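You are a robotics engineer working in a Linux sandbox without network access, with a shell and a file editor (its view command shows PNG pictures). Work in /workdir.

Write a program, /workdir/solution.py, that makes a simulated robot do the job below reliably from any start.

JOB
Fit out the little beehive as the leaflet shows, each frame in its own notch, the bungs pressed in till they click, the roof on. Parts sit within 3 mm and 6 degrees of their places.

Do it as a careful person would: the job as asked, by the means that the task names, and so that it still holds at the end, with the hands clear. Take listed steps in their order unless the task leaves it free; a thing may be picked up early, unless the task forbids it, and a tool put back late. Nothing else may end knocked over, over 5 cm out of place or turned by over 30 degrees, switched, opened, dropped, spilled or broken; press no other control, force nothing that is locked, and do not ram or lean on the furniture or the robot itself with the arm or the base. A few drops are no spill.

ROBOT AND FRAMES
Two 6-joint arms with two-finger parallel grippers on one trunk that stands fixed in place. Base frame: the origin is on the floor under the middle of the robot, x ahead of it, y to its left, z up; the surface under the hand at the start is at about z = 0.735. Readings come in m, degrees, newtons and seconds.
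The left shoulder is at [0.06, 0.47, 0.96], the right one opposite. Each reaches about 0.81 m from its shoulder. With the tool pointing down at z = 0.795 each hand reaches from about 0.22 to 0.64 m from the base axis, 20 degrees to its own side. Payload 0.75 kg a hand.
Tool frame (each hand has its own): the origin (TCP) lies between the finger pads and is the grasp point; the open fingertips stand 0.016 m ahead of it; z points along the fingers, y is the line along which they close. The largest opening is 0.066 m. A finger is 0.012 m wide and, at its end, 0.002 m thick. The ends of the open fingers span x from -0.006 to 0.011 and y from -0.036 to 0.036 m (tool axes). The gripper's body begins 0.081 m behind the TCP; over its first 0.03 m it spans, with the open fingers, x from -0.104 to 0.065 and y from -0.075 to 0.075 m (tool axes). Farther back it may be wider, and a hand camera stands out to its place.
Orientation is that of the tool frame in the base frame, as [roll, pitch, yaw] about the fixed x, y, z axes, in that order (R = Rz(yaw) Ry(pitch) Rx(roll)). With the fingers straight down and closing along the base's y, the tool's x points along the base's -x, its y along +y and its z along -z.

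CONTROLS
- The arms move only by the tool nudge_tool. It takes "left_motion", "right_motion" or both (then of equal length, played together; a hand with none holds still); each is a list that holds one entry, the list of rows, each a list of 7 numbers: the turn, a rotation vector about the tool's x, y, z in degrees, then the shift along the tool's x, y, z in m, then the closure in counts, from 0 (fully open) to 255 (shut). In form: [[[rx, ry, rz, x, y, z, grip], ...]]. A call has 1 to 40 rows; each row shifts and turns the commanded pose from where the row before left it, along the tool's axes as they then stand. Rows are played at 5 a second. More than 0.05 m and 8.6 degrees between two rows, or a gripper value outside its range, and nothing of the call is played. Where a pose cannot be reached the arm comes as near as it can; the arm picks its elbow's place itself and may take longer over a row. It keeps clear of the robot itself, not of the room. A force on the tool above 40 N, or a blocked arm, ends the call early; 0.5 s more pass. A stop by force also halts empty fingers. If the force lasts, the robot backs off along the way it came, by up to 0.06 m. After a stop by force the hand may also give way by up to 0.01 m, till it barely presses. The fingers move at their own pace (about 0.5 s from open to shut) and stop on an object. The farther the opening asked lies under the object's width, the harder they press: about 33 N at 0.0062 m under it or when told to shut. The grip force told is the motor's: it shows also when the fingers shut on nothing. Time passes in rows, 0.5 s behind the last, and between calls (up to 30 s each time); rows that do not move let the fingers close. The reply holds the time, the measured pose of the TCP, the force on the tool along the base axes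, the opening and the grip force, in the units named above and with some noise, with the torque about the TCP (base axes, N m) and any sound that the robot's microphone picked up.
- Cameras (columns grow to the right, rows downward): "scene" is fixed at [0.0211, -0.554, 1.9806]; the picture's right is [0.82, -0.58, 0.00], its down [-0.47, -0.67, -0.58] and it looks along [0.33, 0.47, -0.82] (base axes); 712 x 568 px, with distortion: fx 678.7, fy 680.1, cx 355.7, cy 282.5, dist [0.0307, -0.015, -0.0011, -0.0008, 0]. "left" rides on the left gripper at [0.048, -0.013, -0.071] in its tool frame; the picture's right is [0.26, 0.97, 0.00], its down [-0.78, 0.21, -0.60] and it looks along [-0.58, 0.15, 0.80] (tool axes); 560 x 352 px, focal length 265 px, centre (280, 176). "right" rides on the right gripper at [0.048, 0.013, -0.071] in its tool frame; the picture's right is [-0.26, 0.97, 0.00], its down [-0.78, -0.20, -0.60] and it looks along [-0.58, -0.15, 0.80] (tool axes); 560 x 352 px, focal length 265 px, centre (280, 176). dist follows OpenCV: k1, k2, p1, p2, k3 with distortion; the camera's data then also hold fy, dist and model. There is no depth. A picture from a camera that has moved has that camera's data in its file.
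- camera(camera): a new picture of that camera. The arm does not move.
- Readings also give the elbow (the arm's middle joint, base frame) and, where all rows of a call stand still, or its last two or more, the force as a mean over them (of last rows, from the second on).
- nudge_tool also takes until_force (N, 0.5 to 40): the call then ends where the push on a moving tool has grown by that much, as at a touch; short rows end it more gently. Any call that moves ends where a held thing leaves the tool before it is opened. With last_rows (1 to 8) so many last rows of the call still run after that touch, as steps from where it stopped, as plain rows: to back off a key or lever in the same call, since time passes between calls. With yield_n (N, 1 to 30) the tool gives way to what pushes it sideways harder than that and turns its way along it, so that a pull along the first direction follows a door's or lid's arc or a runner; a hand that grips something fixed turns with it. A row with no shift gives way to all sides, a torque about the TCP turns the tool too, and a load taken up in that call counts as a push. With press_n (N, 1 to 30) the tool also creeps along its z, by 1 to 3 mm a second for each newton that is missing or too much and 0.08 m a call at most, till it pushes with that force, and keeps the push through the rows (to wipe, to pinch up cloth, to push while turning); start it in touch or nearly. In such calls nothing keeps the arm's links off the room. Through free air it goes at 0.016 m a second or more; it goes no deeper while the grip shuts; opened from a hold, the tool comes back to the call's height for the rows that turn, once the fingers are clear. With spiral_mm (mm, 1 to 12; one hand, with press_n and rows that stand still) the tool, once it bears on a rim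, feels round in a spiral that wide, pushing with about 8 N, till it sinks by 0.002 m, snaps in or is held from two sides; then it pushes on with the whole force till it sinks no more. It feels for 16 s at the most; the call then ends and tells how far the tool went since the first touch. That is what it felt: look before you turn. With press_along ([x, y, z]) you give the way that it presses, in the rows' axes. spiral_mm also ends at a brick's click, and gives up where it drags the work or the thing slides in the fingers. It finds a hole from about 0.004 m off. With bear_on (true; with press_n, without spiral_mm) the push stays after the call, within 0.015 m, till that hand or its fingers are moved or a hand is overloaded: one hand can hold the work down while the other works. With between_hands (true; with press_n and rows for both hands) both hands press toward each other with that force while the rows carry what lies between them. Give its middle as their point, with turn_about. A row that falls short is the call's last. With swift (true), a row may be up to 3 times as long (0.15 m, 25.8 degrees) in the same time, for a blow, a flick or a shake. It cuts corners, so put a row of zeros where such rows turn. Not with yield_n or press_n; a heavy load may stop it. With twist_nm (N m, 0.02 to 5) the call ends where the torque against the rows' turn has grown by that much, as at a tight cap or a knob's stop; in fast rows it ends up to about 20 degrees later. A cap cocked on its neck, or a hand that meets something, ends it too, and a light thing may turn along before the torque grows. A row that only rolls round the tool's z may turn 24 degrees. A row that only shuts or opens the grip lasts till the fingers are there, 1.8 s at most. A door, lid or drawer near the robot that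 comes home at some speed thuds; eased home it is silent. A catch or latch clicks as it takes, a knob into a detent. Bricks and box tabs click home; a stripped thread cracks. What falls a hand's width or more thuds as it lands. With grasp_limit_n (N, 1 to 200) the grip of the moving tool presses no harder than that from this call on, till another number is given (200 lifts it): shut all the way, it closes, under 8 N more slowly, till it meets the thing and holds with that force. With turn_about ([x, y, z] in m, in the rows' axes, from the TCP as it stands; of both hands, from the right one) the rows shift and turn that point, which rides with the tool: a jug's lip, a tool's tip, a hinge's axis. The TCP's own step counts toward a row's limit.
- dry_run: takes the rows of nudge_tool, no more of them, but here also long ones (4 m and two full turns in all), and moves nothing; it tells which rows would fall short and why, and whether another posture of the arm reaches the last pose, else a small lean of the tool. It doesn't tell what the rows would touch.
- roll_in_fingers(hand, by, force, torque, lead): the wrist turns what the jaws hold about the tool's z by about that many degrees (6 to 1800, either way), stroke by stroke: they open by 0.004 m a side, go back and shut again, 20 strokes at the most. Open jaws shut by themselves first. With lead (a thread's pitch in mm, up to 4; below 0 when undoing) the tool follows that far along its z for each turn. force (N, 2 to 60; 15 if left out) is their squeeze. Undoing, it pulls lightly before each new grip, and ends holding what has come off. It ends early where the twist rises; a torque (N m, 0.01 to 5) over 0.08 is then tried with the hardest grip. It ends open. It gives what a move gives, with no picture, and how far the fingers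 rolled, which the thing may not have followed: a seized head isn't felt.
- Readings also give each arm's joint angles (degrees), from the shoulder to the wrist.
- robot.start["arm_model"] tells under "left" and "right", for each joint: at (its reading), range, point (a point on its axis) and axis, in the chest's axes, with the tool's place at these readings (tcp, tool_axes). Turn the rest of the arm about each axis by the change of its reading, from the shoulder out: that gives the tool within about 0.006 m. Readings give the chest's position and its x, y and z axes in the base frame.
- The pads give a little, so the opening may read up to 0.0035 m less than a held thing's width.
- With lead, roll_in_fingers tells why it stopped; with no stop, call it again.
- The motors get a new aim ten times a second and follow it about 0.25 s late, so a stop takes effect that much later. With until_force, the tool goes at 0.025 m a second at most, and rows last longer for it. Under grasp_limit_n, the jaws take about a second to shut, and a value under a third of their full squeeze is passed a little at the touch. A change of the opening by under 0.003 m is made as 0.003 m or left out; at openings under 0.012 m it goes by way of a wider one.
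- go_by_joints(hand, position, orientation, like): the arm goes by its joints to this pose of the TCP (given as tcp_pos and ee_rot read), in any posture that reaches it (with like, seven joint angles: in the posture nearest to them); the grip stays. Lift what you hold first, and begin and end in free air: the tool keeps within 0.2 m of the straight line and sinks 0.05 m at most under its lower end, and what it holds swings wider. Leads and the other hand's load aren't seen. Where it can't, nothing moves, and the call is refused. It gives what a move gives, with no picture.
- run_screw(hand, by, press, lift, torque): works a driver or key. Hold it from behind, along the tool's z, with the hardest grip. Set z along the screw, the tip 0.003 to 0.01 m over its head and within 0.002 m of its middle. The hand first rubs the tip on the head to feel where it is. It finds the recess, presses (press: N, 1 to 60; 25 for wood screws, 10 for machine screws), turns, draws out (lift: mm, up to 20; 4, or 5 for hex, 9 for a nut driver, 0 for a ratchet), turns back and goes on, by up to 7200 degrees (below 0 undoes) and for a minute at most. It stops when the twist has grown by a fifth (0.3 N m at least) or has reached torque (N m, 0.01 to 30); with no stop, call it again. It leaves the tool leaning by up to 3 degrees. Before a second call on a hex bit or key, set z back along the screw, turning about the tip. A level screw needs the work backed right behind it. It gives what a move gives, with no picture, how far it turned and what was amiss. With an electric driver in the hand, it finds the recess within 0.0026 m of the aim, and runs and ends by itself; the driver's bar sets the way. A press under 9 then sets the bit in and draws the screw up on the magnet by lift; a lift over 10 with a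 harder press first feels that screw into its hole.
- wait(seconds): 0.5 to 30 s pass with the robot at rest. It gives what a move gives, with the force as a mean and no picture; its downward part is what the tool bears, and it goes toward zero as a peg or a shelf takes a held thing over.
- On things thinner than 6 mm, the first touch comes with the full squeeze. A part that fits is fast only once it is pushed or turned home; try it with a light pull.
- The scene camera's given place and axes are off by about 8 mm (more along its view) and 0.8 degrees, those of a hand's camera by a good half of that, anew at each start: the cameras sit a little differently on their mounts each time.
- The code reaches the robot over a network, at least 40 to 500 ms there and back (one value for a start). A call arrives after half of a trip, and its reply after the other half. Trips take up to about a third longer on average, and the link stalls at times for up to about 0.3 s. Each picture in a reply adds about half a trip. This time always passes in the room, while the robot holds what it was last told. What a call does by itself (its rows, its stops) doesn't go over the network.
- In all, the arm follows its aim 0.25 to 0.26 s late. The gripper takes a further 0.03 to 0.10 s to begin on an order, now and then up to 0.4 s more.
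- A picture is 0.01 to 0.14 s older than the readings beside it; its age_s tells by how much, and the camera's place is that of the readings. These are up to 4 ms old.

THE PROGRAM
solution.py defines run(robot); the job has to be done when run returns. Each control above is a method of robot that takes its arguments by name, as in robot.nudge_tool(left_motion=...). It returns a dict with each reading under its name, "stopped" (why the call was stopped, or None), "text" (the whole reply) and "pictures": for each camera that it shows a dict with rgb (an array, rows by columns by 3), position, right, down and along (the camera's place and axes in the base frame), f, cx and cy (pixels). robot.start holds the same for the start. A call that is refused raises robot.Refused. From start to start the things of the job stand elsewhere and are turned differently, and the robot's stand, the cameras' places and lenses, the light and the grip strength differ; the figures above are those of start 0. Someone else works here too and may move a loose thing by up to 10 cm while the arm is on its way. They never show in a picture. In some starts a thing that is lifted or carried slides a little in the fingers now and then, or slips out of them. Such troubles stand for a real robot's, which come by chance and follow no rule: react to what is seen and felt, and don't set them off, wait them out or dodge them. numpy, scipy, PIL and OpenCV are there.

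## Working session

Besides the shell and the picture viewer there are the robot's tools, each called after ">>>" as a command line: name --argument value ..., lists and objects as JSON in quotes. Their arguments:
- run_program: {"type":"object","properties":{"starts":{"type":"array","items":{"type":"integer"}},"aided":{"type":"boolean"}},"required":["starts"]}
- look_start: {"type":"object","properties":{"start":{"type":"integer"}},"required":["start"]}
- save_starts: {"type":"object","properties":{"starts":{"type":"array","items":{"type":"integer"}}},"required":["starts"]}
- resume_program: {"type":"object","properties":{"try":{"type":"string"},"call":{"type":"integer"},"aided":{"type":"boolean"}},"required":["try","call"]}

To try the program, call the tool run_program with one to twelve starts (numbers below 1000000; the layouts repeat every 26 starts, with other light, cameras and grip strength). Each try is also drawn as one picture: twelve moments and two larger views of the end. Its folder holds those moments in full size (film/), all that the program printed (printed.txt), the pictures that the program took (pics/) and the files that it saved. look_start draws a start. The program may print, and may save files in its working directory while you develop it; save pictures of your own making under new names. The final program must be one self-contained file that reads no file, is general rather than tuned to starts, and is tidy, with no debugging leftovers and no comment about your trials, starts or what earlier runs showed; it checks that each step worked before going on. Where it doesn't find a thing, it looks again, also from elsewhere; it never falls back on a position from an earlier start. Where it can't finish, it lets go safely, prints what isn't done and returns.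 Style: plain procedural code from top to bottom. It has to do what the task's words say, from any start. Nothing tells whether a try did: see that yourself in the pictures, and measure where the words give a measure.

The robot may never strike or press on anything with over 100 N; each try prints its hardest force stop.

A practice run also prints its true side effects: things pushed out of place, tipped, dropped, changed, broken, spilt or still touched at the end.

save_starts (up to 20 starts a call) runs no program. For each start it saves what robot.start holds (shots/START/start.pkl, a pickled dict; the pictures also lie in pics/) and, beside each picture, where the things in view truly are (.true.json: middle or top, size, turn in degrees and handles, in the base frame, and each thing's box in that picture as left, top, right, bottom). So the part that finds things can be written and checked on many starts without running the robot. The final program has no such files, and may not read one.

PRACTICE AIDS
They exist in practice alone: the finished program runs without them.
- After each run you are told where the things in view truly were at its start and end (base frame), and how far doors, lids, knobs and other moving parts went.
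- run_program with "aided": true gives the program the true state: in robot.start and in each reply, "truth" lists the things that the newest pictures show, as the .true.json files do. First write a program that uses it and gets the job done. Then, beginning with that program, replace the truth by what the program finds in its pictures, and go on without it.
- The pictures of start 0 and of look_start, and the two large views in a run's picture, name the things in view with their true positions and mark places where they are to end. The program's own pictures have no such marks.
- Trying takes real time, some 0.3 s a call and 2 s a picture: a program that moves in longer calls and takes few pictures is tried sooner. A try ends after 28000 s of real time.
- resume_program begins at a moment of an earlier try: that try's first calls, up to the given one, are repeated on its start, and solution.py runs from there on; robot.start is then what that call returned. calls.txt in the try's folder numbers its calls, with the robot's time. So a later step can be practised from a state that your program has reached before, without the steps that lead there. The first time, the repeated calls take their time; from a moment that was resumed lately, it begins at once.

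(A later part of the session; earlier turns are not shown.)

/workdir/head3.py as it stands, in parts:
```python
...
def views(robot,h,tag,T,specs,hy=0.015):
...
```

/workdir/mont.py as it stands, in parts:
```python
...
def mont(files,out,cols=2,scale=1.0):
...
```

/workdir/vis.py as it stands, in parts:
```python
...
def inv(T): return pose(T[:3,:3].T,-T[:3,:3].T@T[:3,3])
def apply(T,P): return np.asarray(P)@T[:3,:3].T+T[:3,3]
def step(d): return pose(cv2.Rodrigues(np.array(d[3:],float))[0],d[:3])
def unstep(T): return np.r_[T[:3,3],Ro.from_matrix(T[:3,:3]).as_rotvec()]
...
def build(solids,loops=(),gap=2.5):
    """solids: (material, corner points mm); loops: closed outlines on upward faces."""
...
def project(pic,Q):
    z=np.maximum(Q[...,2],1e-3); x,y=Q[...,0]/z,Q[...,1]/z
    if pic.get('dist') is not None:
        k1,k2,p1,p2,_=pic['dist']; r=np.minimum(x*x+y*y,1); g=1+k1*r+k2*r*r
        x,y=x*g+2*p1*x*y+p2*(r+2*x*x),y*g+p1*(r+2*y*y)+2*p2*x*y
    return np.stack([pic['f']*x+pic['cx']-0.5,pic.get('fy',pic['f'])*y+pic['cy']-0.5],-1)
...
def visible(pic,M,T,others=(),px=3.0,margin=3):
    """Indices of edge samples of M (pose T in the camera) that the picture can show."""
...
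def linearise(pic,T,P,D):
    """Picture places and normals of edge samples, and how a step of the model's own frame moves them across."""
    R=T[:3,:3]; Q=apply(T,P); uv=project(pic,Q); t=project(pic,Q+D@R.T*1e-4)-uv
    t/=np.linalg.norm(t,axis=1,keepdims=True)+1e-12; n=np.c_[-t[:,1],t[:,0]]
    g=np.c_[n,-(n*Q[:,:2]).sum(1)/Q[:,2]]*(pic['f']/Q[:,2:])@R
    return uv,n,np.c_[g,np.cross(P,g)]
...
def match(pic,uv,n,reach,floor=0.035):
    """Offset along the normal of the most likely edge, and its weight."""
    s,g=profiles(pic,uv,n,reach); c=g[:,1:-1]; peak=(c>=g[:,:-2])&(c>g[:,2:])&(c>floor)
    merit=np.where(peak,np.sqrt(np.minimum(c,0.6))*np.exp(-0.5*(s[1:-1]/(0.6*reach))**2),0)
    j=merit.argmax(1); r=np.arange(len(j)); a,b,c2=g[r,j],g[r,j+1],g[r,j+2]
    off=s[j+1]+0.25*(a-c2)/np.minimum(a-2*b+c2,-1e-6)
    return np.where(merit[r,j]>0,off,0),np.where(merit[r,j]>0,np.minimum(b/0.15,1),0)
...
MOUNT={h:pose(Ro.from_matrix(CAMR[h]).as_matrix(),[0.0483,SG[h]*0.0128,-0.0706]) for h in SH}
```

```bash
cd /workdir && cat head3.py && cat solution.py | tail -80 && cat show.py mont.py truth.py
```

```text
import numpy as np
from scipy.spatial.transform import Rotation as Ro
def Rz(a):
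    c,s=np.cos(np.radians(a)),np.sin(np.radians(a)); return np.array([[c,-s,0],[s,c,0],[0,0,1.]])
def Ry(a):
    c,s=np.cos(np.radians(a)),np.sin(np.radians(a)); return np.array([[c,0,s],[0,1.,0],[-s,0,c]])
def Rx(a):
    c,s=np.cos(np.radians(a)),np.sin(np.radians(a)); return np.array([[1.,0,0],[0,c,-s],[0,s,c]])
DOWN=np.diag([-1.,1,-1])
def rpy(R): return Ro.from_matrix(R).as_euler('xyz',degrees=True).tolist()
def from_rpy(e): return Ro.from_euler('xyz',e,degrees=True).as_matrix()
SH={'left':np.array([0.06,0.47,0.96]),'right':np.array([0.06,-0.47,0.96])}
SG={'left':-1,'right':1}
LO=np.array([-175,-104,2,-175,-105,-175.]); HI=np.array([175,70,178,175,126,175.])
def fk(h,q):
    q=list(q)
    if len(q)==7: del q[2]
    s=SG[h]; A=Rz(s*q[0])@Ry(q[1]); e=SH[h]+A@[0.06,0,0.2999]
    B=A@Ry(q[2]); w=e+B@[0,0,0.3]
    R=B@Rz(s*q[3])@Ry(q[4])@Rz(s*q[5])
    return w+R@[0,0,0.19973],R
def ik(h,p,R,flip=False):
    s=SG[h]; w=np.array(p)-0.19973*R[:,2]-SH[h]
    a=np.degrees(np.arctan2(w[1],w[0])); r=np.hypot(w[0],w[1]); d=np.linalg.norm(w)
    l1,l2=0.30584,0.3
    if d>l1+l2: return None
    g=np.degrees(np.arccos((d*d-l1*l1-l2*l2)/(2*l1*l2)))
    b=np.degrees(np.arccos((d*d+l1*l1-l2*l2)/(2*l1*d)))
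    q2=np.degrees(np.arctan2(r,w[2]))-b-11.31; q4=g+11.31
    M=(Rz(a)@Ry(q2+q4)).T@R
    q6=np.degrees(np.arccos(np.clip(M[2,2],-1,1))); q5=np.degrees(np.arctan2(M[1,2],M[0,2])); q7=np.degrees(np.arctan2(M[2,1],-M[2,0]))
    if flip: q6=-q6; q5=(q5+360)%360-180; q7=(q7+360)%360-180
    return np.array([s*a,q2,q4,s*q5,q6,s*q7])
def ok(q,m=0): return q is not None and (q>=LO+m).all() and (q<=HI-m).all()
CAMP={'left':np.array([0.048,-0.013,-0.071]),'right':np.array([0.048,0.013,-0.071])}
import pickle, time
CAMR={'left':np.array([[0.2561,0.9666,0.0],[-0.7752,0.2056,-0.5973],[-0.5775,0.1528,0.802]]).T,'right':np.array([[-0.2561,0.9666,0.0],[-0.7752,-0.2056,-0.5973],[-0.5775,-0.1528,0.802]]).T}
def look_pose(h,cam,tgt,px=(280,95),roll=None):
    cam=np.array(cam,float); d=np.array(tgt)-cam; d/=np.linalg.norm(d)
    u=CAMR[h]@np.array([(px[0]-280)/265,(px[1]-176)/265,1]); u/=np.linalg.norm(u)
    R0=Ro.align_vectors([d],[u])[0].as_matrix()
    best=None
    for a in range(-180,180,5):
        R=Ro.from_rotvec(d*np.radians(a)).as_matrix()@R0
        p=cam-R@CAMP[h]; q=ik(h,p,R)
        if ok(q,2) and q[2]>20 and q[4]>12:
            c=R[0,0]+R[2,0]*0.5 if roll is None else -R[:,0]@roll
            if best is None or c<best[0]: best=(c,p,R,q)
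    return best
LOG=[]
def go(robot,h,p,R,pic=True):
    try:
        q=ik(h,p,R); like=list(map(float,np.insert(q,2,0)))
        r=robot.go_by_joints(hand=h,position=list(map(float,p)),orientation=rpy(R),like=like)
        0 and print('go',h,np.round(p,3),np.round(rpy(R),1),'->',r[h+'_tcp_pos'],r[h+'_ee_rot'],r[h+'_joint angles'],np.round(q,1),r['t'],r['stopped'])
        if pic:
            r=robot.wait(seconds=0.5)
            c=robot.camera(camera=h); r.update(c); LOG.append(r)
            print('   then',r[h+'_tcp_pos'],r[h+'_ee_rot'])
    except robot.Refused as e: print('refused',e)
def look(robot,h,cam,tgt,**k):
    b=look_pose(h,cam,tgt,**k)
    if b is None: print('no pose',h,cam,tgt); return
    go(robot,h,b[1],b[2])
def rows_for(h,q0,qs,grip=0):
    p0,R0=fk(h,q0); rows=[]
    for q in qs:
        p,R=fk(h,q); rows.append([*Ro.from_matrix(R0.T@R).as_rotvec(degrees=True).tolist(),*(R0.T@(p-p0)).tolist(),grip]); p0,R0=p,R
    return rows
CMD={}; GRIP={'left':0,'right':0}
def sag(h,q,dq):
    p,R=fk(h,q); L=np.hypot(*(p-0.12*R[:,2]-SH[h])[:2])
    hi=np.array([0.1,5.4*L-0.05,0.75,0.15,0.35,0.15]); lo=np.array([-0.1,1.3*L-0.45,-0.2,-0.15,-0.05,-0.15])
    return np.where(dq>0,lo,hi)
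def jmove(robot,h,q1):
    q0=CMD[h]; q1=q1-sag(h,q1,q1-q0)
    n=int(np.ceil(max(abs(q1-q0).max()/5,abs(q1-q0)[:3].sum()/3.5,abs(q1-q0).sum()/8,2)))
    rows=rows_for(h,q0,np.linspace(q0,q1,n+1)[1:],GRIP[h])
    for i in range(0,n,40):
        r=robot.nudge_tool(**{h+'_motion':[rows[i:i+40]]})
        if r['stopped'] or 'short' in r['text']: print(r['stopped'],[l for l in r['text'].split('\n') if 'short' in l])
    CMD[h]=q1; return r
def high(h,q):
    q=q.copy()
    while fk(h,q)[0][2]<1.0: q[1]-=1
    return q
def home(robot,h):
    p=np.array([0.38,-SG[h]*0.35,1.05]); go(robot,h,p,DOWN,False); CMD[h]=ik(h,p,DOWN)
def snap(robot,h,tag):
    r=robot.wait(seconds=0.5); r.update(robot.camera(camera=h)); r['tag']=tag; r['h']=h; LOG.append(r)
GP=np.array([[x,y,z] for x in (-0.104,0,0.065) for y in (-0.075,0,0.075) for z in (-0.081,-0.11)]+[[0,y,0.016] for y in (-0.036,0.036)]+[[x,y,-0.06] for x in (-0.02,0.02) for y in (-0.06,0.06)]+[[0.06,0,-0.055]])
def floor(P,hy):
    z=np.full(len(P),0.78); x,y=P[:,0],P[:,1]-hy
    z[(x>0.46)&(x<0.65)&(abs(y)<0.155)]=0.87
    z[(x>0.55)&(x<0.72)&(y>0.15)&(y<0.43)]=0.835
    z[(x>0.37)&(x<0.54)&(y<-0.15)&(y>-0.3)]=0.84
    z[(x>0.52)&(x<0.72)&(y<-0.15)&(y>-0.46)&(z<0.81)]=0.81
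    z[(x>0.70)&(abs(y)<0.25)]=1.05
    return z
def views(robot,h,tag,T,specs,hy=0.015):
    for az,el,d,*px in specs:
        T=np.array(T); best=None
        u0=np.array([np.cos(np.radians(az))*np.cos(np.radians(el)),np.sin(np.radians(az))*np.cos(np.radians(el)),np.sin(np.radians(el))])
        for dd in (d,d+0.02,d+0.04,d+0.06):
            cam=T+dd*u0; px_=px or (285,90)
            u=CAMR[h]@np.array([(px_[0]-280)/265,(px_[1]-176)/265,1]); u/=np.linalg.norm(u)
            R0=Ro.align_vectors([-u0],[u])[0].as_matrix()
            for a in range(-180,180,10):
                R=Ro.from_rotvec(u0*np.radians(a)).as_matrix()@R0; p=cam-R@CAMP[h]; q=ik(h,p,R)
                if not(ok(q,5) and q[2]>22 and q[4]>18 and abs(q[3])<130): continue
                P=p+GP@R.T
                if (P[:,2]<floor(P,hy)+0.005).any(): continue
                c=abs(q[5])+abs(q[3])
                if best is None or c<best[0]: best=(c,q)
            if best: break
        if not best: print('none',tag,az,el,d); continue
        if robot is None: continue
        q=best[1]
        jmove(robot,h,high(h,CMD[h])); jmove(robot,h,high(h,q)); jmove(robot,h,q); snap(robot,h,f'{tag} {az} {el}')
    for q in qs:
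        p,R=fk(h,q); rows.append([*Ro.from_matrix(R0.T@R).as_rotvec(degrees=True).tolist(),*(R0.T@(p-p0)).tolist(),grip]); p0,R0=p,R
    return rows
CMD={}; GRIP={'left':0,'right':0}
def sag(h,q,dq):
    p,R=fk(h,q); L=np.hypot(*(p-0.12*R[:,2]-SH[h])[:2])
    hi=np.array([0.1,5.4*L-0.05,0.75,0.15,0.35,0.15]); lo=np.array([-0.1,1.3*L-0.45,-0.2,-0.15,-0.05,-0.15])
    return np.where(dq>0,lo,hi)
def jmove(robot,h,q1):
    q0=CMD[h]; q1=q1-sag(h,q1,q1-q0)
    n=int(np.ceil(max(abs(q1-q0).max()/5,abs(q1-q0)[:3].sum()/3.5,abs(q1-q0).sum()/8,2)))
    rows=rows_for(h,q0,np.linspace(q0,q1,n+1)[1:],GRIP[h])
    for i in range(0,n,40):
        r=robot.nudge_tool(**{h+'_motion':[rows[i:i+40]]})
        if r['stopped'] or 'short' in r['text']: print(r['stopped'],[l for l in r['text'].split('\n') if 'short' in l])
    CMD[h]=q1; return r
def high(h,q):
    q=q.copy()
    while fk(h,q)[0][2]<1.0: q[1]-=1
    return q
def home(robot,h):
    p=np.array([0.38,-SG[h]*0.35,1.05]); go(robot,h,p,DOWN,False); CMD[h]=ik(h,p,DOWN)
def snap(robot,h,tag):
    r=robot.wait(seconds=0.5); r.update(robot.camera(camera=h)); r['tag']=tag; r['h']=h; LOG.append(r)
GP=np.array([[x,y,z] for x in (-0.104,0,0.065) for y in (-0.075,0,0.075) for z in (-0.081,-0.11)]+[[0,y,0.016] for y in (-0.036,0.036)]+[[x,y,-0.06] for x in (-0.02,0.02) for y in (-0.06,0.06)]+[[0.06,0,-0.055]])
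def floor(P,hy):
    z=np.full(len(P),0.78); x,y=P[:,0],P[:,1]-hy
    z[(x>0.46)&(x<0.65)&(abs(y)<0.155)]=0.87
    z[(x>0.55)&(x<0.72)&(y>0.15)&(y<0.43)]=0.835
    z[(x>0.37)&(x<0.54)&(y<-0.15)&(y>-0.3)]=0.84
    z[(x>0.52)&(x<0.72)&(y<-0.15)&(y>-0.46)&(z<0.81)]=0.81
    z[(x>0.70)&(abs(y)<0.25)]=1.05
    return z
def views(robot,h,tag,T,specs,hy=0.015):
    for az,el,d,*px in specs:
        T=np.array(T); best=None
        u0=np.array([np.cos(np.radians(az))*np.cos(np.radians(el)),np.sin(np.radians(az))*np.cos(np.radians(el)),np.sin(np.radians(el))])
        for dd in (d,d+0.02,d+0.04,d+0.06):
            cam=T+dd*u0; px_=px or (285,90)
            u=CAMR[h]@np.array([(px_[0]-280)/265,(px_[1]-176)/265,1]); u/=np.linalg.norm(u)
            R0=Ro.align_vectors([-u0],[u])[0].as_matrix()
            for a in range(-180,180,10):
                R=Ro.from_rotvec(u0*np.radians(a)).as_matrix()@R0; p=cam-R@CAMP[h]; q=ik(h,p,R)
                if not(ok(q,5) and q[2]>22 and q[4]>18 and abs(q[3])<130): continue
                P=p+GP@R.T
                if (P[:,2]<floor(P,hy)+0.005).any(): continue
                c=abs(q[5])+abs(q[3])
                if best is None or c<best[0]: best=(c,q)
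            if best: break
        if not best: print('none',tag,az,el,d); continue
        if robot is None: continue
        q=best[1]
        jmove(robot,h,high(h,CMD[h])); jmove(robot,h,high(h,q)); jmove(robot,h,q); snap(robot,h,f'{tag} {az} {el}')
def run(robot):
    if robot: home(robot,'left'); home(robot,'right')
    h='right'
    views(robot,h,'block',[0.49,-0.37,0.766],[(180,40,0.11),(225,40,0.11),(270,40,0.11),(180,85,0.13),(150,60,0.12)])
    views(robot,h,'landing',[0.42,-0.36,0.754],[(180,35,0.12),(225,45,0.12),(270,35,0.12),(180,88,0.13),(0,65,0.13)])
    views(robot,h,'bung',[0.36,-0.407,0.746],[(180,30,0.11),(225,50,0.11),(180,88,0.13)])
    views(robot,h,'feeder',[0.455,-0.235,0.80],[(180,40,0.16),(225,40,0.16),(270,35,0.16),(250,60,0.15),(180,88,0.16)])
    views(robot,h,'excl',[0.455,-0.17,0.80],[(180,40,0.16),(140,40,0.16),(110,60,0.15),(180,88,0.16)])
    views(robot,h,'roof',[0.623,-0.282,0.79],[(180,50,0.25),(230,45,0.25),(180,80,0.25),(200,60,0.14),(260,45,0.14)])
    views(robot,h,'front',[0.47,0.015,0.77],[(180,25,0.12),(180,50,0.13),(220,30,0.12),(250,40,0.12),(200,75,0.16),(180,35,0.25)])
    views(robot,h,'top',[0.555,-0.04,0.85],[(180,50,0.17),(230,50,0.17),(200,75,0.17),(260,60,0.17),(200,70,0.28)])
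    if robot:
        jmove(robot,h,high(h,CMD[h])); home(robot,h)
        for g in (0,64,128,192,255):
            robot.nudge_tool(right_motion=[[[0,0,0,0,0,0,g]]],left_motion=[[[0,0,0,0,0,0,g]]]); snap(robot,'right',f'grip {g}'); snap(robot,'left',f'grip {g}')
        robot.nudge_tool(right_motion=[[[0,0,0,0,0,0,0]]],left_motion=[[[0,0,0,0,0,0,0]]])
    h='left'
    views(robot,h,'brood',[0.633,0.41,0.795],[(90,35,0.15),(135,35,0.15),(180,35,0.17),(120,60,0.15),(180,80,0.17)])
    views(robot,h,'found',[0.633,0.202,0.795],[(220,35,0.16),(180,50,0.17),(230,60,0.16),(180,80,0.17)])
    views(robot,h,'crown',[0.419,0.294,0.76],[(180,88,0.28),(180,50,0.25),(120,45,0.22),(230,45,0.2),(180,80,0.15)])
    views(robot,h,'front',[0.47,0.015,0.77],[(140,30,0.12),(110,40,0.12),(160,75,0.16)])
    views(robot,h,'top',[0.555,0.07,0.85],[(180,50,0.17),(130,50,0.17),(160,75,0.17),(100,60,0.17),(160,70,0.28)])
    if robot:
        jmove(robot,h,high(h,CMD[h])); home(robot,h)
        for a in (0,45,90,135):
            go(robot,'right',[0.42,-0.33,1.32],Rz(40)@Ry(-90)@Rz(a-45)@DOWN,False); r=robot.wait(seconds=0.5); r.update(robot.camera(camera='scene')); r['tag']='self'; r['h']='scene'; LOG.append(r)
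        pickle.dump(LOG,open('log.pkl','wb'))
import pickle,sys,cv2,numpy as np
from mont import mont
L=pickle.load(open(sys.argv[1],'rb')); keys=sys.argv[4:]
ims=[]
for i,r in enumerate(L):
    if any(r['tag'].startswith(k) for k in keys):
        im=r['pictures'][r['h']]['rgb'][...,::-1].copy()
        if r['h']!='scene': im=im[::-1,::-1].copy()
        cv2.putText(im,f"{i} {r['tag']}",(3,14),0,0.5,(0,255,255),1); ims.append(im)
mont(ims,'v/a.png',int(sys.argv[2]),float(sys.argv[3]))
import sys,cv2,numpy as np
def mont(files,out,cols=2,scale=1.0):
    ims=[cv2.imread(f) if isinstance(f,str) else f for f in files]
    ims=[cv2.resize(i,None,fx=scale,fy=scale,interpolation=cv2.INTER_CUBIC if scale>1 else cv2.INTER_AREA) for i in ims]
    h=max(i.shape[0] for i in ims); w=max(i.shape[1] for i in ims)
    rows=(len(ims)+cols-1)//cols
    M=np.zeros((rows*h,cols*w,3),np.uint8)
    for k,i in enumerate(ims):
        M[k//cols*h:k//cols*h+i.shape[0],k%cols*w:k%cols*w+i.shape[1]]=i
        if isinstance(files[k],str): cv2.putText(M,files[k][-34:],(k%cols*w+4,k//cols*h+14),0,0.45,(0,255,255),1)
    cv2.imwrite(out,M)
if __name__=='__main__':
    mont(sys.argv[4:],sys.argv[1],int(sys.argv[2]),float(sys.argv[3]))
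import json,glob,pickle,numpy as np
def things(s):
    out=[]
    for c in ['scene','left','right']:
        for t in json.load(open(f'/workdir/shots/{s}/pics/000_{c}.true.json'))['things']:
            if not any(o['name']==t['name'] and o['centre']==t['centre'] for o in out): out.append(t)
    return out
if __name__=='__main__':
  for s in range(26):
    T=things(s); h=[t for t in T if t['name']=='mating hive box'][0]
    st=pickle.load(open(f'shots/{s}/start.pkl','rb'))
    print(s,'hive',h['centre'],h['yaw'],h['size'],'cam',st['pictures']['scene']['position'],len(T))
    if s<6:
      for t in sorted(T,key=lambda t:t['name']):
        print('   ',t['name'],np.round(np.array(t['centre'])-h['centre'],3),t['size'],t['yaw'],t['tilt'],t['foot_top_z'])
```

View /workdir/start0/pics/000_scene.png

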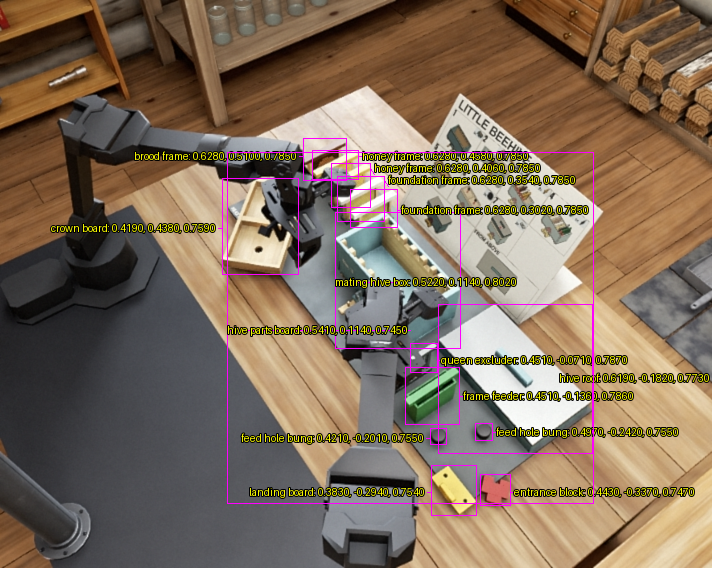

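```bash
cd /workdir && python3 show.py runs/011_start16/log.pkl 2 1.2 front && python3 -c "
import json
d=json.load(open('shots/16/pics/000_scene.true.json'))
for t in d['things']: print(t)
print([k for k in d])
"
```

```text
{'name': 'mating hive box', 'centre': [0.526, 0.015, 0.802], 'size': [0.254, 0.19, 0.117], 'yaw': -90.0, 'tilt': 0, 'foot_top_z': [0.744, 0.861], 'box': [334, 207, 443, 335]}
{'name': 'honey frame', 'centre': [0.633, 0.358, 0.785], 'size': [0.018, 0.118, 0.082], 'yaw': -90.0, 'tilt': 0, 'foot_top_z': [0.744, 0.826], 'box': [329, 153, 373, 189]}
{'name': 'foundation frame', 'centre': [0.633, 0.202, 0.785], 'size': [0.018, 0.118, 0.082], 'yaw': -90.0, 'tilt': 0, 'foot_top_z': [0.744, 0.826], 'box': [355, 191, 401, 216]}
{'name': 'brood frame', 'centre': [0.633, 0.41, 0.785], 'size': [0.018, 0.118, 0.082], 'yaw': -90.0, 'tilt': 0, 'foot_top_z': [0.744, 0.826], 'box': [321, 142, 365, 177]}
{'name': 'foundation frame', 'centre': [0.633, 0.254, 0.785], 'size': [0.018, 0.118, 0.082], 'yaw': -90.0, 'tilt': 0, 'foot_top_z': [0.744, 0.826], 'box': [346, 178, 391, 214]}
{'name': 'honey frame', 'centre': [0.633, 0.306, 0.785], 'size': [0.018, 0.118, 0.082], 'yaw': -90.0, 'tilt': 0, 'foot_top_z': [0.744, 0.826], 'box': [337, 166, 381, 201]}
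{'name': 'queen excluder', 'centre': [0.455, -0.17, 0.787], 'size': [0.01, 0.118, 0.087], 'yaw': -90.0, 'tilt': 0, 'foot_top_z': [0.744, 0.831], 'box': [354, 333, 410, 374]}
{'name': 'frame feeder', 'centre': [0.455, -0.235, 0.786], 'size': [0.034, 0.118, 0.084], 'yaw': -90.0, 'tilt': 0, 'foot_top_z': [0.744, 0.828], 'box': [368, 360, 427, 410]}
{'name': 'landing board', 'centre': [0.42, -0.36, 0.754], 'size': [0.08, 0.039, 0.02], 'yaw': -90.0, 'tilt': 0, 'foot_top_z': [0.744, 0.764], 'box': [390, 433, 430, 484]}
{'name': 'entrance block', 'centre': [0.49, -0.37, 0.766], 'size': [0.05, 0.012, 0.044], 'yaw': -90.0, 'tilt': 0, 'foot_top_z': [0.744, 0.788], 'box': [435, 428, 457, 461]}
{'name': 'crown board', 'centre': [0.419, 0.294, 0.757], 'size': [0.254, 0.132, 0.03], 'yaw': -38.0, 'tilt': 3, 'foot_top_z': [0.735, 0.778], 'box': [228, 191, 340, 245]}
{'name': 'hive roof', 'centre': [0.623, -0.282, 0.773], 'size': [0.274, 0.152, 0.059], 'yaw': -90.0, 'tilt': 0, 'foot_top_z': [0.744, 0.803], 'box': [414, 307, 558, 458]}
{'name': 'feed hole bung', 'centre': [0.485, -0.3, 0.755], 'size': [0.028, 0.028, 0.022], 'yaw': -90.0, 'tilt': 0, 'foot_top_z': [0.744, 0.766], 'box': [417, 405, 432, 421]}
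{'name': 'feed hole bung', 'centre': [0.36, -0.407, 0.746], 'size': [0.028, 0.028, 0.022], 'yaw': 166.0, 'tilt': 0, 'foot_top_z': [0.735, 0.757], 'box': [385, 488, 402, 506]}
{'name': 'hive parts board', 'centre': [0.545, 0.015, 0.745], 'size': [0.88, 0.33, 0.021], 'yaw': -90.0, 'tilt': 0, 'foot_top_z': [0.735, 0.756], 'box': [251, 167, 557, 504]}
['time_s', 'things']
```

View /workdir/v/a.png

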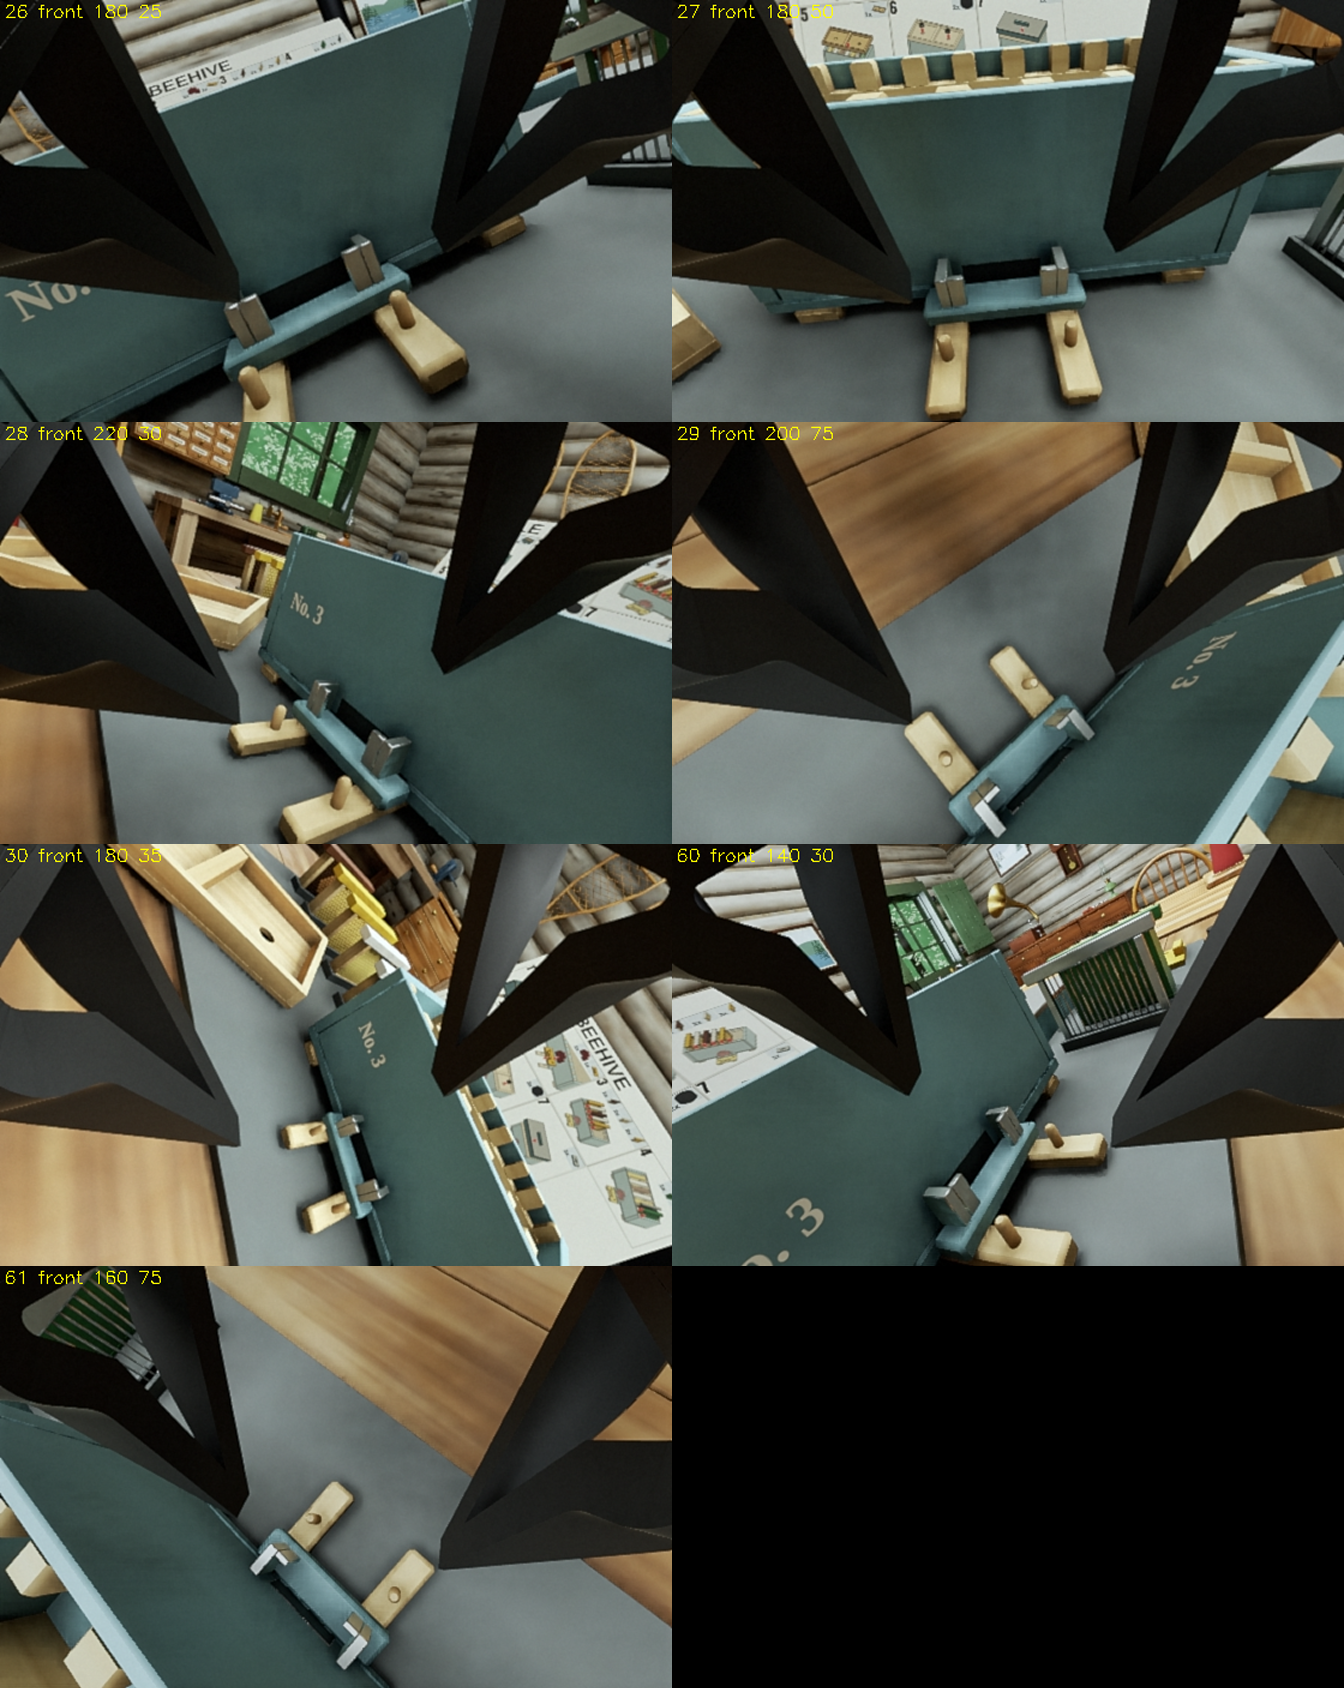

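```bash
cd /workdir && python3 show.py runs/011_start16/log.pkl 3 1.0 top
```

```text
(no output)
```

View /workdir/v/a.png

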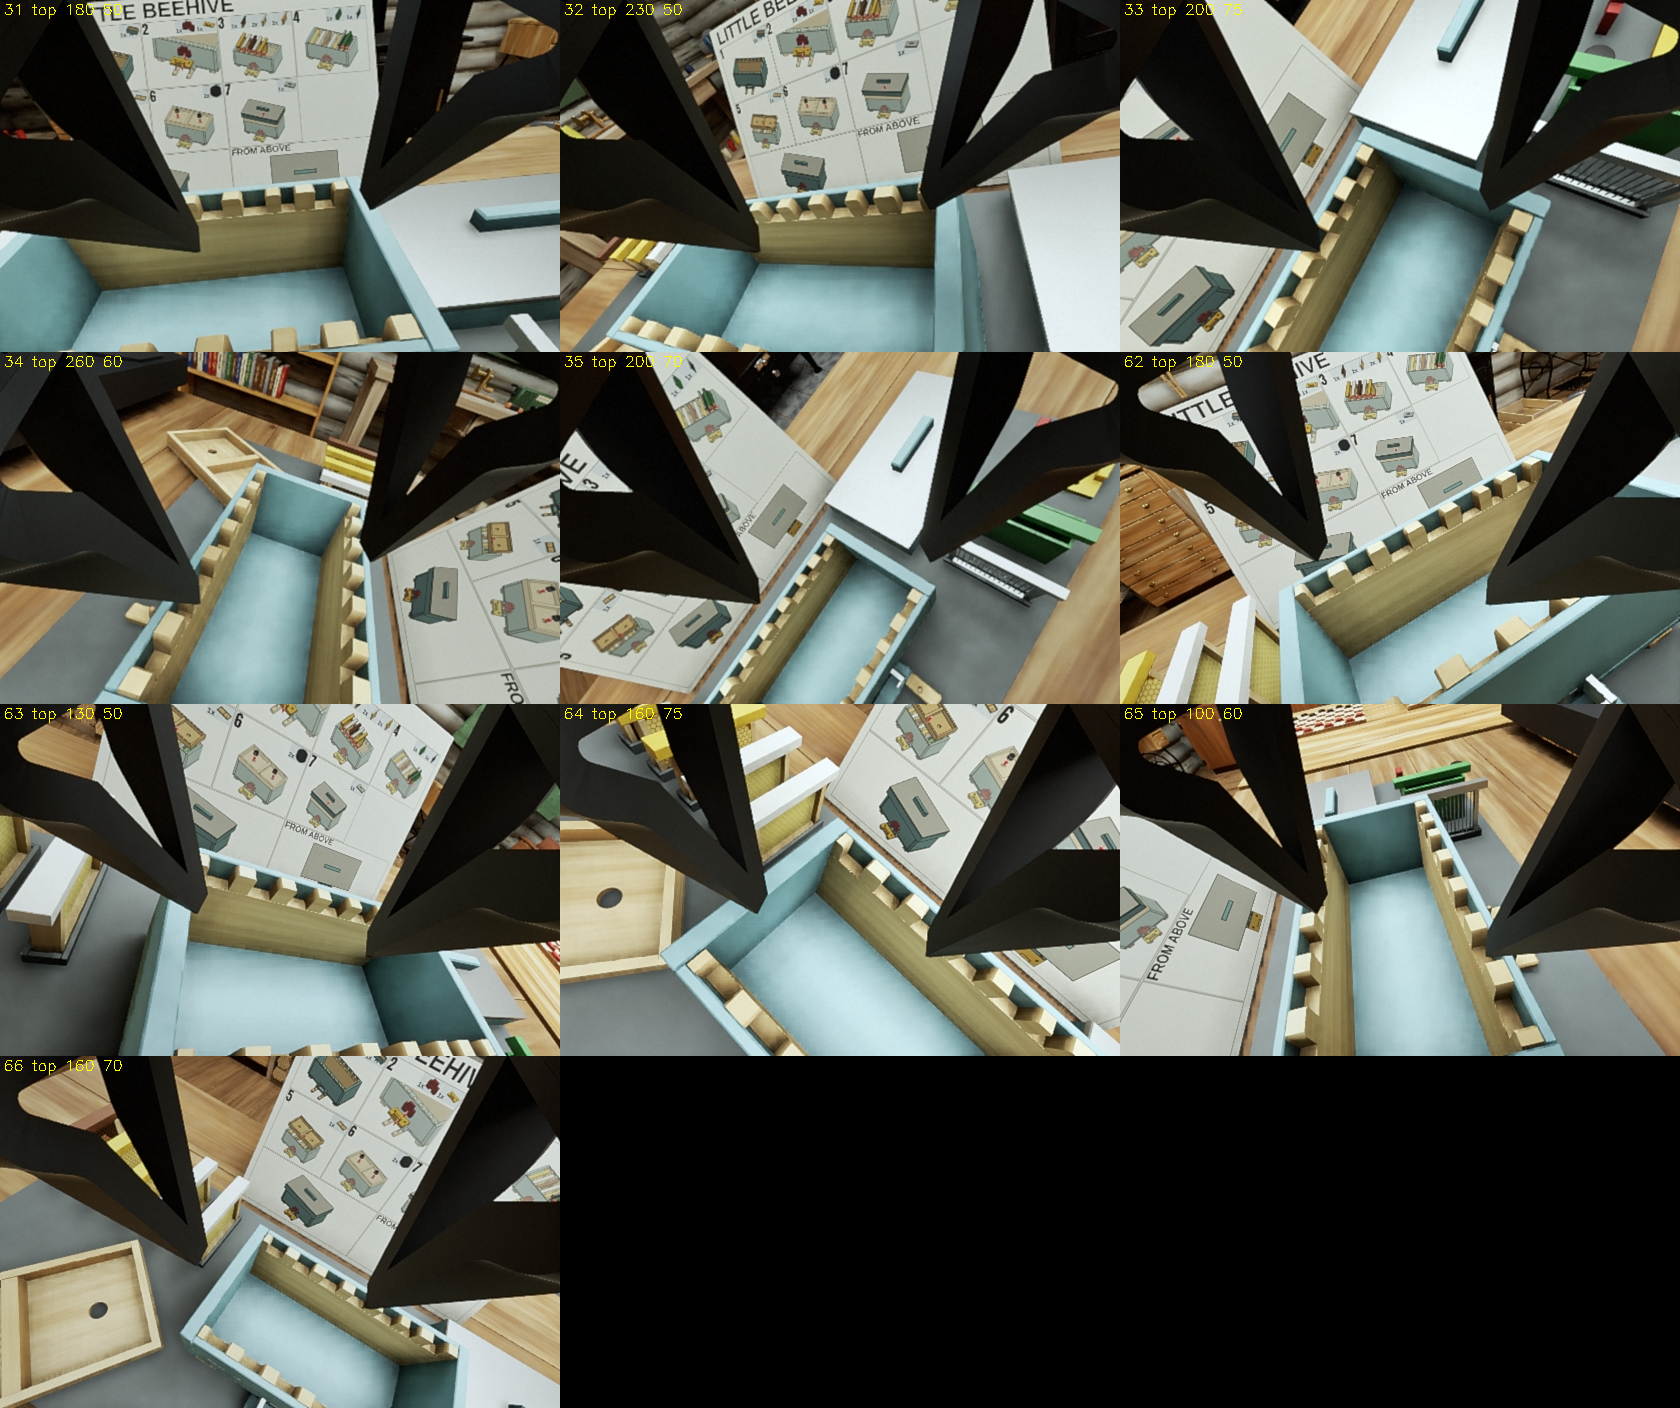

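```bash
cd /workdir && cat > t1.py <<'E'
import pickle,cv2,numpy as np
from mont import mont
L=pickle.load(open('runs/011_start16/log.pkl','rb'))
ims=[]
for i in (36,40,37,41):
    r=L[i]; im=r['pictures'][r['h']]['rgb'][...,::-1]
    im=cv2.resize((255*(im/255.)**0.5).astype(np.uint8),None,fx=1.5,fy=1.5,interpolation=cv2.INTER_CUBIC)
    for x in range(0,560,50): cv2.putText(im,str(x),(int(x*1.5),10),0,0.35,(0,255,255),1); cv2.line(im,(int(x*1.5),0),(int(x*1.5),16),(0,255,255))
    for y in range(0,352,50): cv2.putText(im,str(y),(0,int(y*1.5)),0,0.35,(0,255,255),1); cv2.line(im,(0,int(y*1.5)),(16,int(y*1.5)),(0,255,255))
    ims.append(im); print(r['h'],r[r['h']+'_grip_width'])
mont(ims,'v/a.png',2,1)
E
python3 t1.py
```

```text
right 0.0659
right 0.0331
left 0.0659
left 0.0331
```

View /workdir/v/a.png

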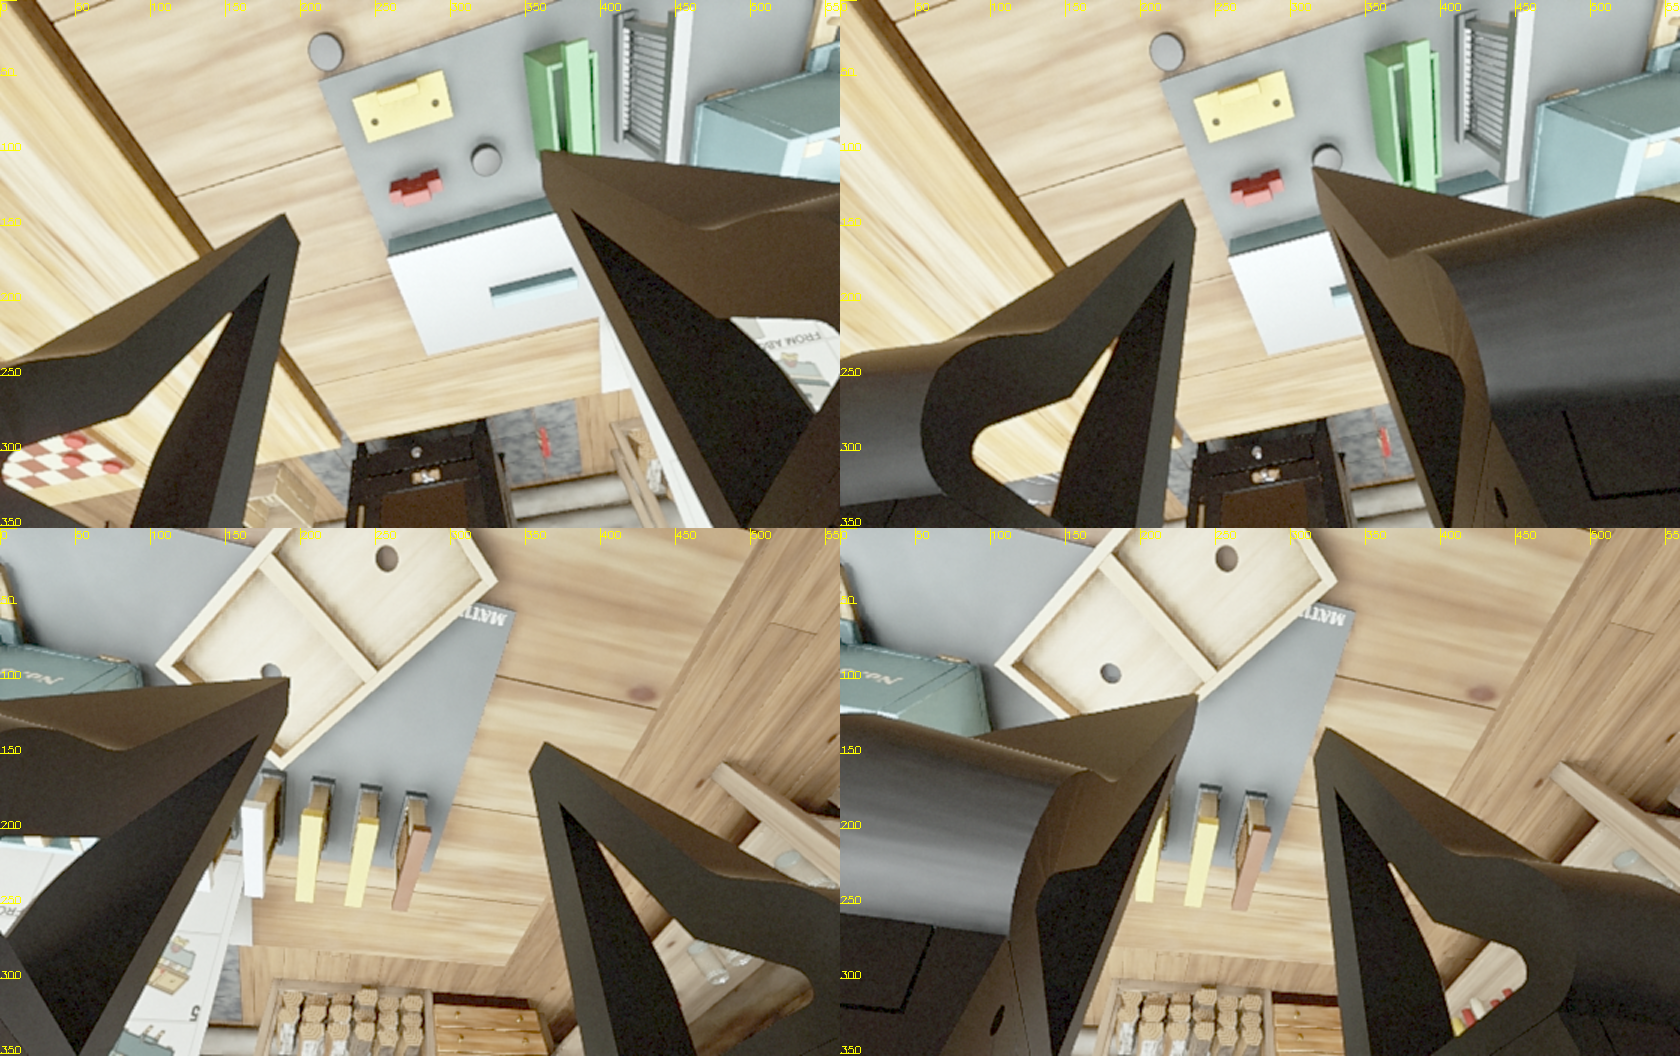

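```bash
cd /workdir && cat > bundle.py <<'E'
from vis import *
def verts(sl): return np.vstack([s[1] for s in sl[0]]+list(sl[1]))/1000
def bundle(fn,par,free,views,poses,reaches=(8,6,4,3,3,2,2,2),psig=3.0,sel=None,verbose=True,gap=2.0):
    """fn(par,view)->(solids,loops); views: dict(pic,k,[arg],[others]); poses[k]=dict(T,T0,info)"""
    par=dict(par); p0=dict(par); keys=list(poses); n=len(free)+6*len(keys); at={k:len(free)+6*i for i,k in enumerate(keys)}
    for reach in reaches:
        cache={}; rows=[]
        for v in views:
            a=v.get('arg')
            if a not in cache:
                sl=fn(par,a); M=build(*sl,gap=gap); V=verts(sl)
                cache[a]=(M,np.array([(verts(fn({**par,f:par[f]+0.01},a))-V)/0.01 for f in free]).reshape(len(free),len(V),3))
            M,dV=cache[a]; T=poses[v['k']]['T']; i=visible(v['pic'],M,T,v.get('others',()))
            if sel: i=i[sel(M,i,v)]
            v['M']=M; v['i']=i
            if len(i)<3: continue
            uv,nn,J=linearise(v['pic'],T,M['P'][i],M['D'][i]); off,w=match(v['pic'],uv,nn,reach)
            t=M['t'][i][None,:,None]; dP=dV[:,M['ij'][i,0]]*(1-t)+dV[:,M['ij'][i,1]]*t
            rows.append((v,np.c_[(dP*J[None,:,:3]).sum(2).T,J],np.r_[np.arange(len(free)),at[v['k']]+np.arange(6)],off,w))
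        d=np.zeros(n)
        for it in range(5):
            A=np.zeros((n,n)); b=np.zeros(n)
            for j,f in enumerate(free): A[j,j]+=1/psig**2; b[j]-=(par[f]-p0[f])/psig**2
            for k in keys:
                s=slice(at[k],at[k]+6); P=poses[k]; A[s,s]+=P['info']; b[s]-=P['info']@unstep(inv(P['T0'])@P['T'])
            for v,J,ix,off,w0 in rows:
                r=off-J@d[ix]; sc=reach*(0.5 if it<2 else 0.3); w=w0/(1+(r/sc)**2)**2/max(1,reach/2)**2/2
                A[np.ix_(ix,ix)]+=(J.T*w)@J; b[ix]+=(J.T*w)@off
                v['score']=(w0*np.exp(-0.5*(r/0.8)**2)).mean()
            d=np.linalg.solve(A,b)
        for j,f in enumerate(free): par[f]+=d[j]
        for k in keys: poses[k]['T']=poses[k]['T']@step(d[at[k]:at[k]+6])
    sd=np.sqrt(np.diag(np.linalg.inv(A)))
    if verbose:
        print(' '.join(f'{f}={par[f]:.2f}({sd[j]:.2f})' for j,f in enumerate(free)))
        print('scores',' '.join(f"{v.get('score',0):.2f}" for v in views[:30]))
    return par
def cam_info(T,sp,sr):
    """info on a step of the model's frame, for camera pose errors sp (m), sr (deg)"""
    R,p=T[:3,:3],T[:3,3]; S=np.array([[0,-p[2],p[1]],[p[2],0,-p[0]],[-p[1],p[0],0]]); Ad=np.block([[R,S@R],[np.zeros((3,3)),R]])
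    return Ad.T@np.diag([sp**-2]*3+[np.radians(sr)**-2]*3)@Ad
def pnp(pic,P,uv,T0,sp=0.02,sr=5):
    from scipy.optimize import least_squares
    P=np.array(P)/1000; uv=np.array(uv,float)
    f=lambda d: np.r_[(project(pic,apply(step(d)@T0,P))-uv).ravel(),d[:3]/sp,d[3:]/np.radians(sr)]
    r=least_squares(f,np.zeros(6)); return step(r.x)@T0
E
cat > t2.py <<'E'
import pickle
from bundle import *
from scipy.optimize import least_squares
L=pickle.load(open('runs/011_start16/log.pkl','rb'))
W={i:L[i][L[i]['h']+'_grip_width']*1000 for i in range(36,46)}; print(W)
pic=L[36]['pictures']['right']
obs=[(36,1,'A',361,100),(38,1,'A',337,106),(40,1,'A',315,111),(44,1,'A',269,121),(36,1,'B',361.5,126),(38,1,'B',338.5,130),(40,1,'B',318,134),
(36,1,'K',463,153),(38,1,'K',416,163),(40,1,'K',366,173),(36,-1,'A',190,142),(38,-1,'A',209,138),(40,-1,'A',229,133),(36,-1,'B',200,162),(38,-1,'B',219,158),(40,-1,'B',237,153),(36,-1,'K',70,236),(38,-1,'K',100,227),(40,-1,'K',138,220)]
def f(x):
    T=step(x[:6])@inv(MOUNT['right']); pts=dict(A=x[6:8],B=x[8:10],K=x[10:12]); r=[]
    for i,s,n,u,v in obs:
        P=np.array([pts[n][0],s*(W[i]/2+x[12]),pts[n][1]])/1000; r+=list(project(pic,apply(T,P))-[u,v])
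    return np.r_[r,x[:3]/0.004,x[3:6]/0.009,x[12]/1]
r=least_squares(f,np.r_[np.zeros(6),8,18,-1,19,23,-40,0],x_scale=np.r_[[.001]*6,[1]*7]); print(r.x[:6]*1000,r.x[6:],r.fun)
E
python3 t2.py
```

```text
{36: 65.9, 37: 65.9, 38: 49.0, 39: 49.0, 40: 33.099999999999994, 41: 33.099999999999994, 42: 16.0, 43: 16.0, 44: 0.0, 45: 0.0}
[  1.271  -0.275  -0.15   -8.567 -37.33   -3.989] [  2.714  31.117  -8.841  32.402  20.134 -35.848   3.082] [-2.813  0.956  0.066  0.06   2.544 -0.223  8.948 -0.655 -2.359 -0.674  0.942 -0.123  3.21   0.089  4.102 -1.354 -4.356  0.287 -4.269  0.764 -0.378 -0.313 -0.892 -0.78  -3.208 -0.053  1.231 -0.193
 -0.375 -0.211 -1.752  0.949 -6.461  0.358  3.777  0.911  5.123 -0.348  0.318 -0.069 -0.038 -0.952 -4.148 -0.443  3.082]
```

```bash
cd /workdir && cat >> t2.py <<'E'
def f(x):
    T=step(x[:6])@inv(MOUNT['right']); pts=dict(A=x[6:9],B=x[9:12],K=x[12:15]); r=[]
    for i,s,n,u,v in obs:
        P=np.array([pts[n][0],s*(W[i]/2+pts[n][1]),pts[n][2]])/1000; r+=list(project(pic,apply(T,P))-[u,v])
    return np.r_[r,x[:3]/0.004,x[3:6]/0.009]
r=least_squares(f,np.r_[np.zeros(6),8,0,18,-1,0,19,23,0,-40],x_scale=np.r_[[.001]*6,[1]*9]); print(r.x[:6]*1000,r.x[6:],r.fun)
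E
python3 t2.py | tail -3
```

```text
 -0.375 -0.211 -1.752  0.949 -6.461  0.358  3.777  0.911  5.123 -0.348  0.318 -0.069 -0.038 -0.952 -4.148 -0.443  3.082]
[-2.826  0.606  0.474  1.616  8.819 -1.637] [  6.782   0.637  22.282  -2.843   0.287  21.675  17.789   6.351 -33.018] [-1.802  0.013 -1.263 -0.133 -0.739  0.225  2.311  0.94  -0.596 -1.352  0.098 -0.123  0.151  0.67   3.73  -0.236 -2.717  0.695 -0.136  0.393 -0.645  0.387 -0.213 -0.461 -1.464 -0.138  0.224  0.315
 -0.094 -0.064 -0.088  0.715 -0.757 -1.944  3.195  0.112 -1.291  0.258 -0.706  0.151  0.118  0.18   0.98  -0.182]
```

```bash
cd /workdir && sed -i 's/for i in (36,40,37,41)/for i in (38,42,44,45)/' t1.py && python3 t1.py
```

```text
right 0.049
right 0.016
right 0.0
left 0.0
```

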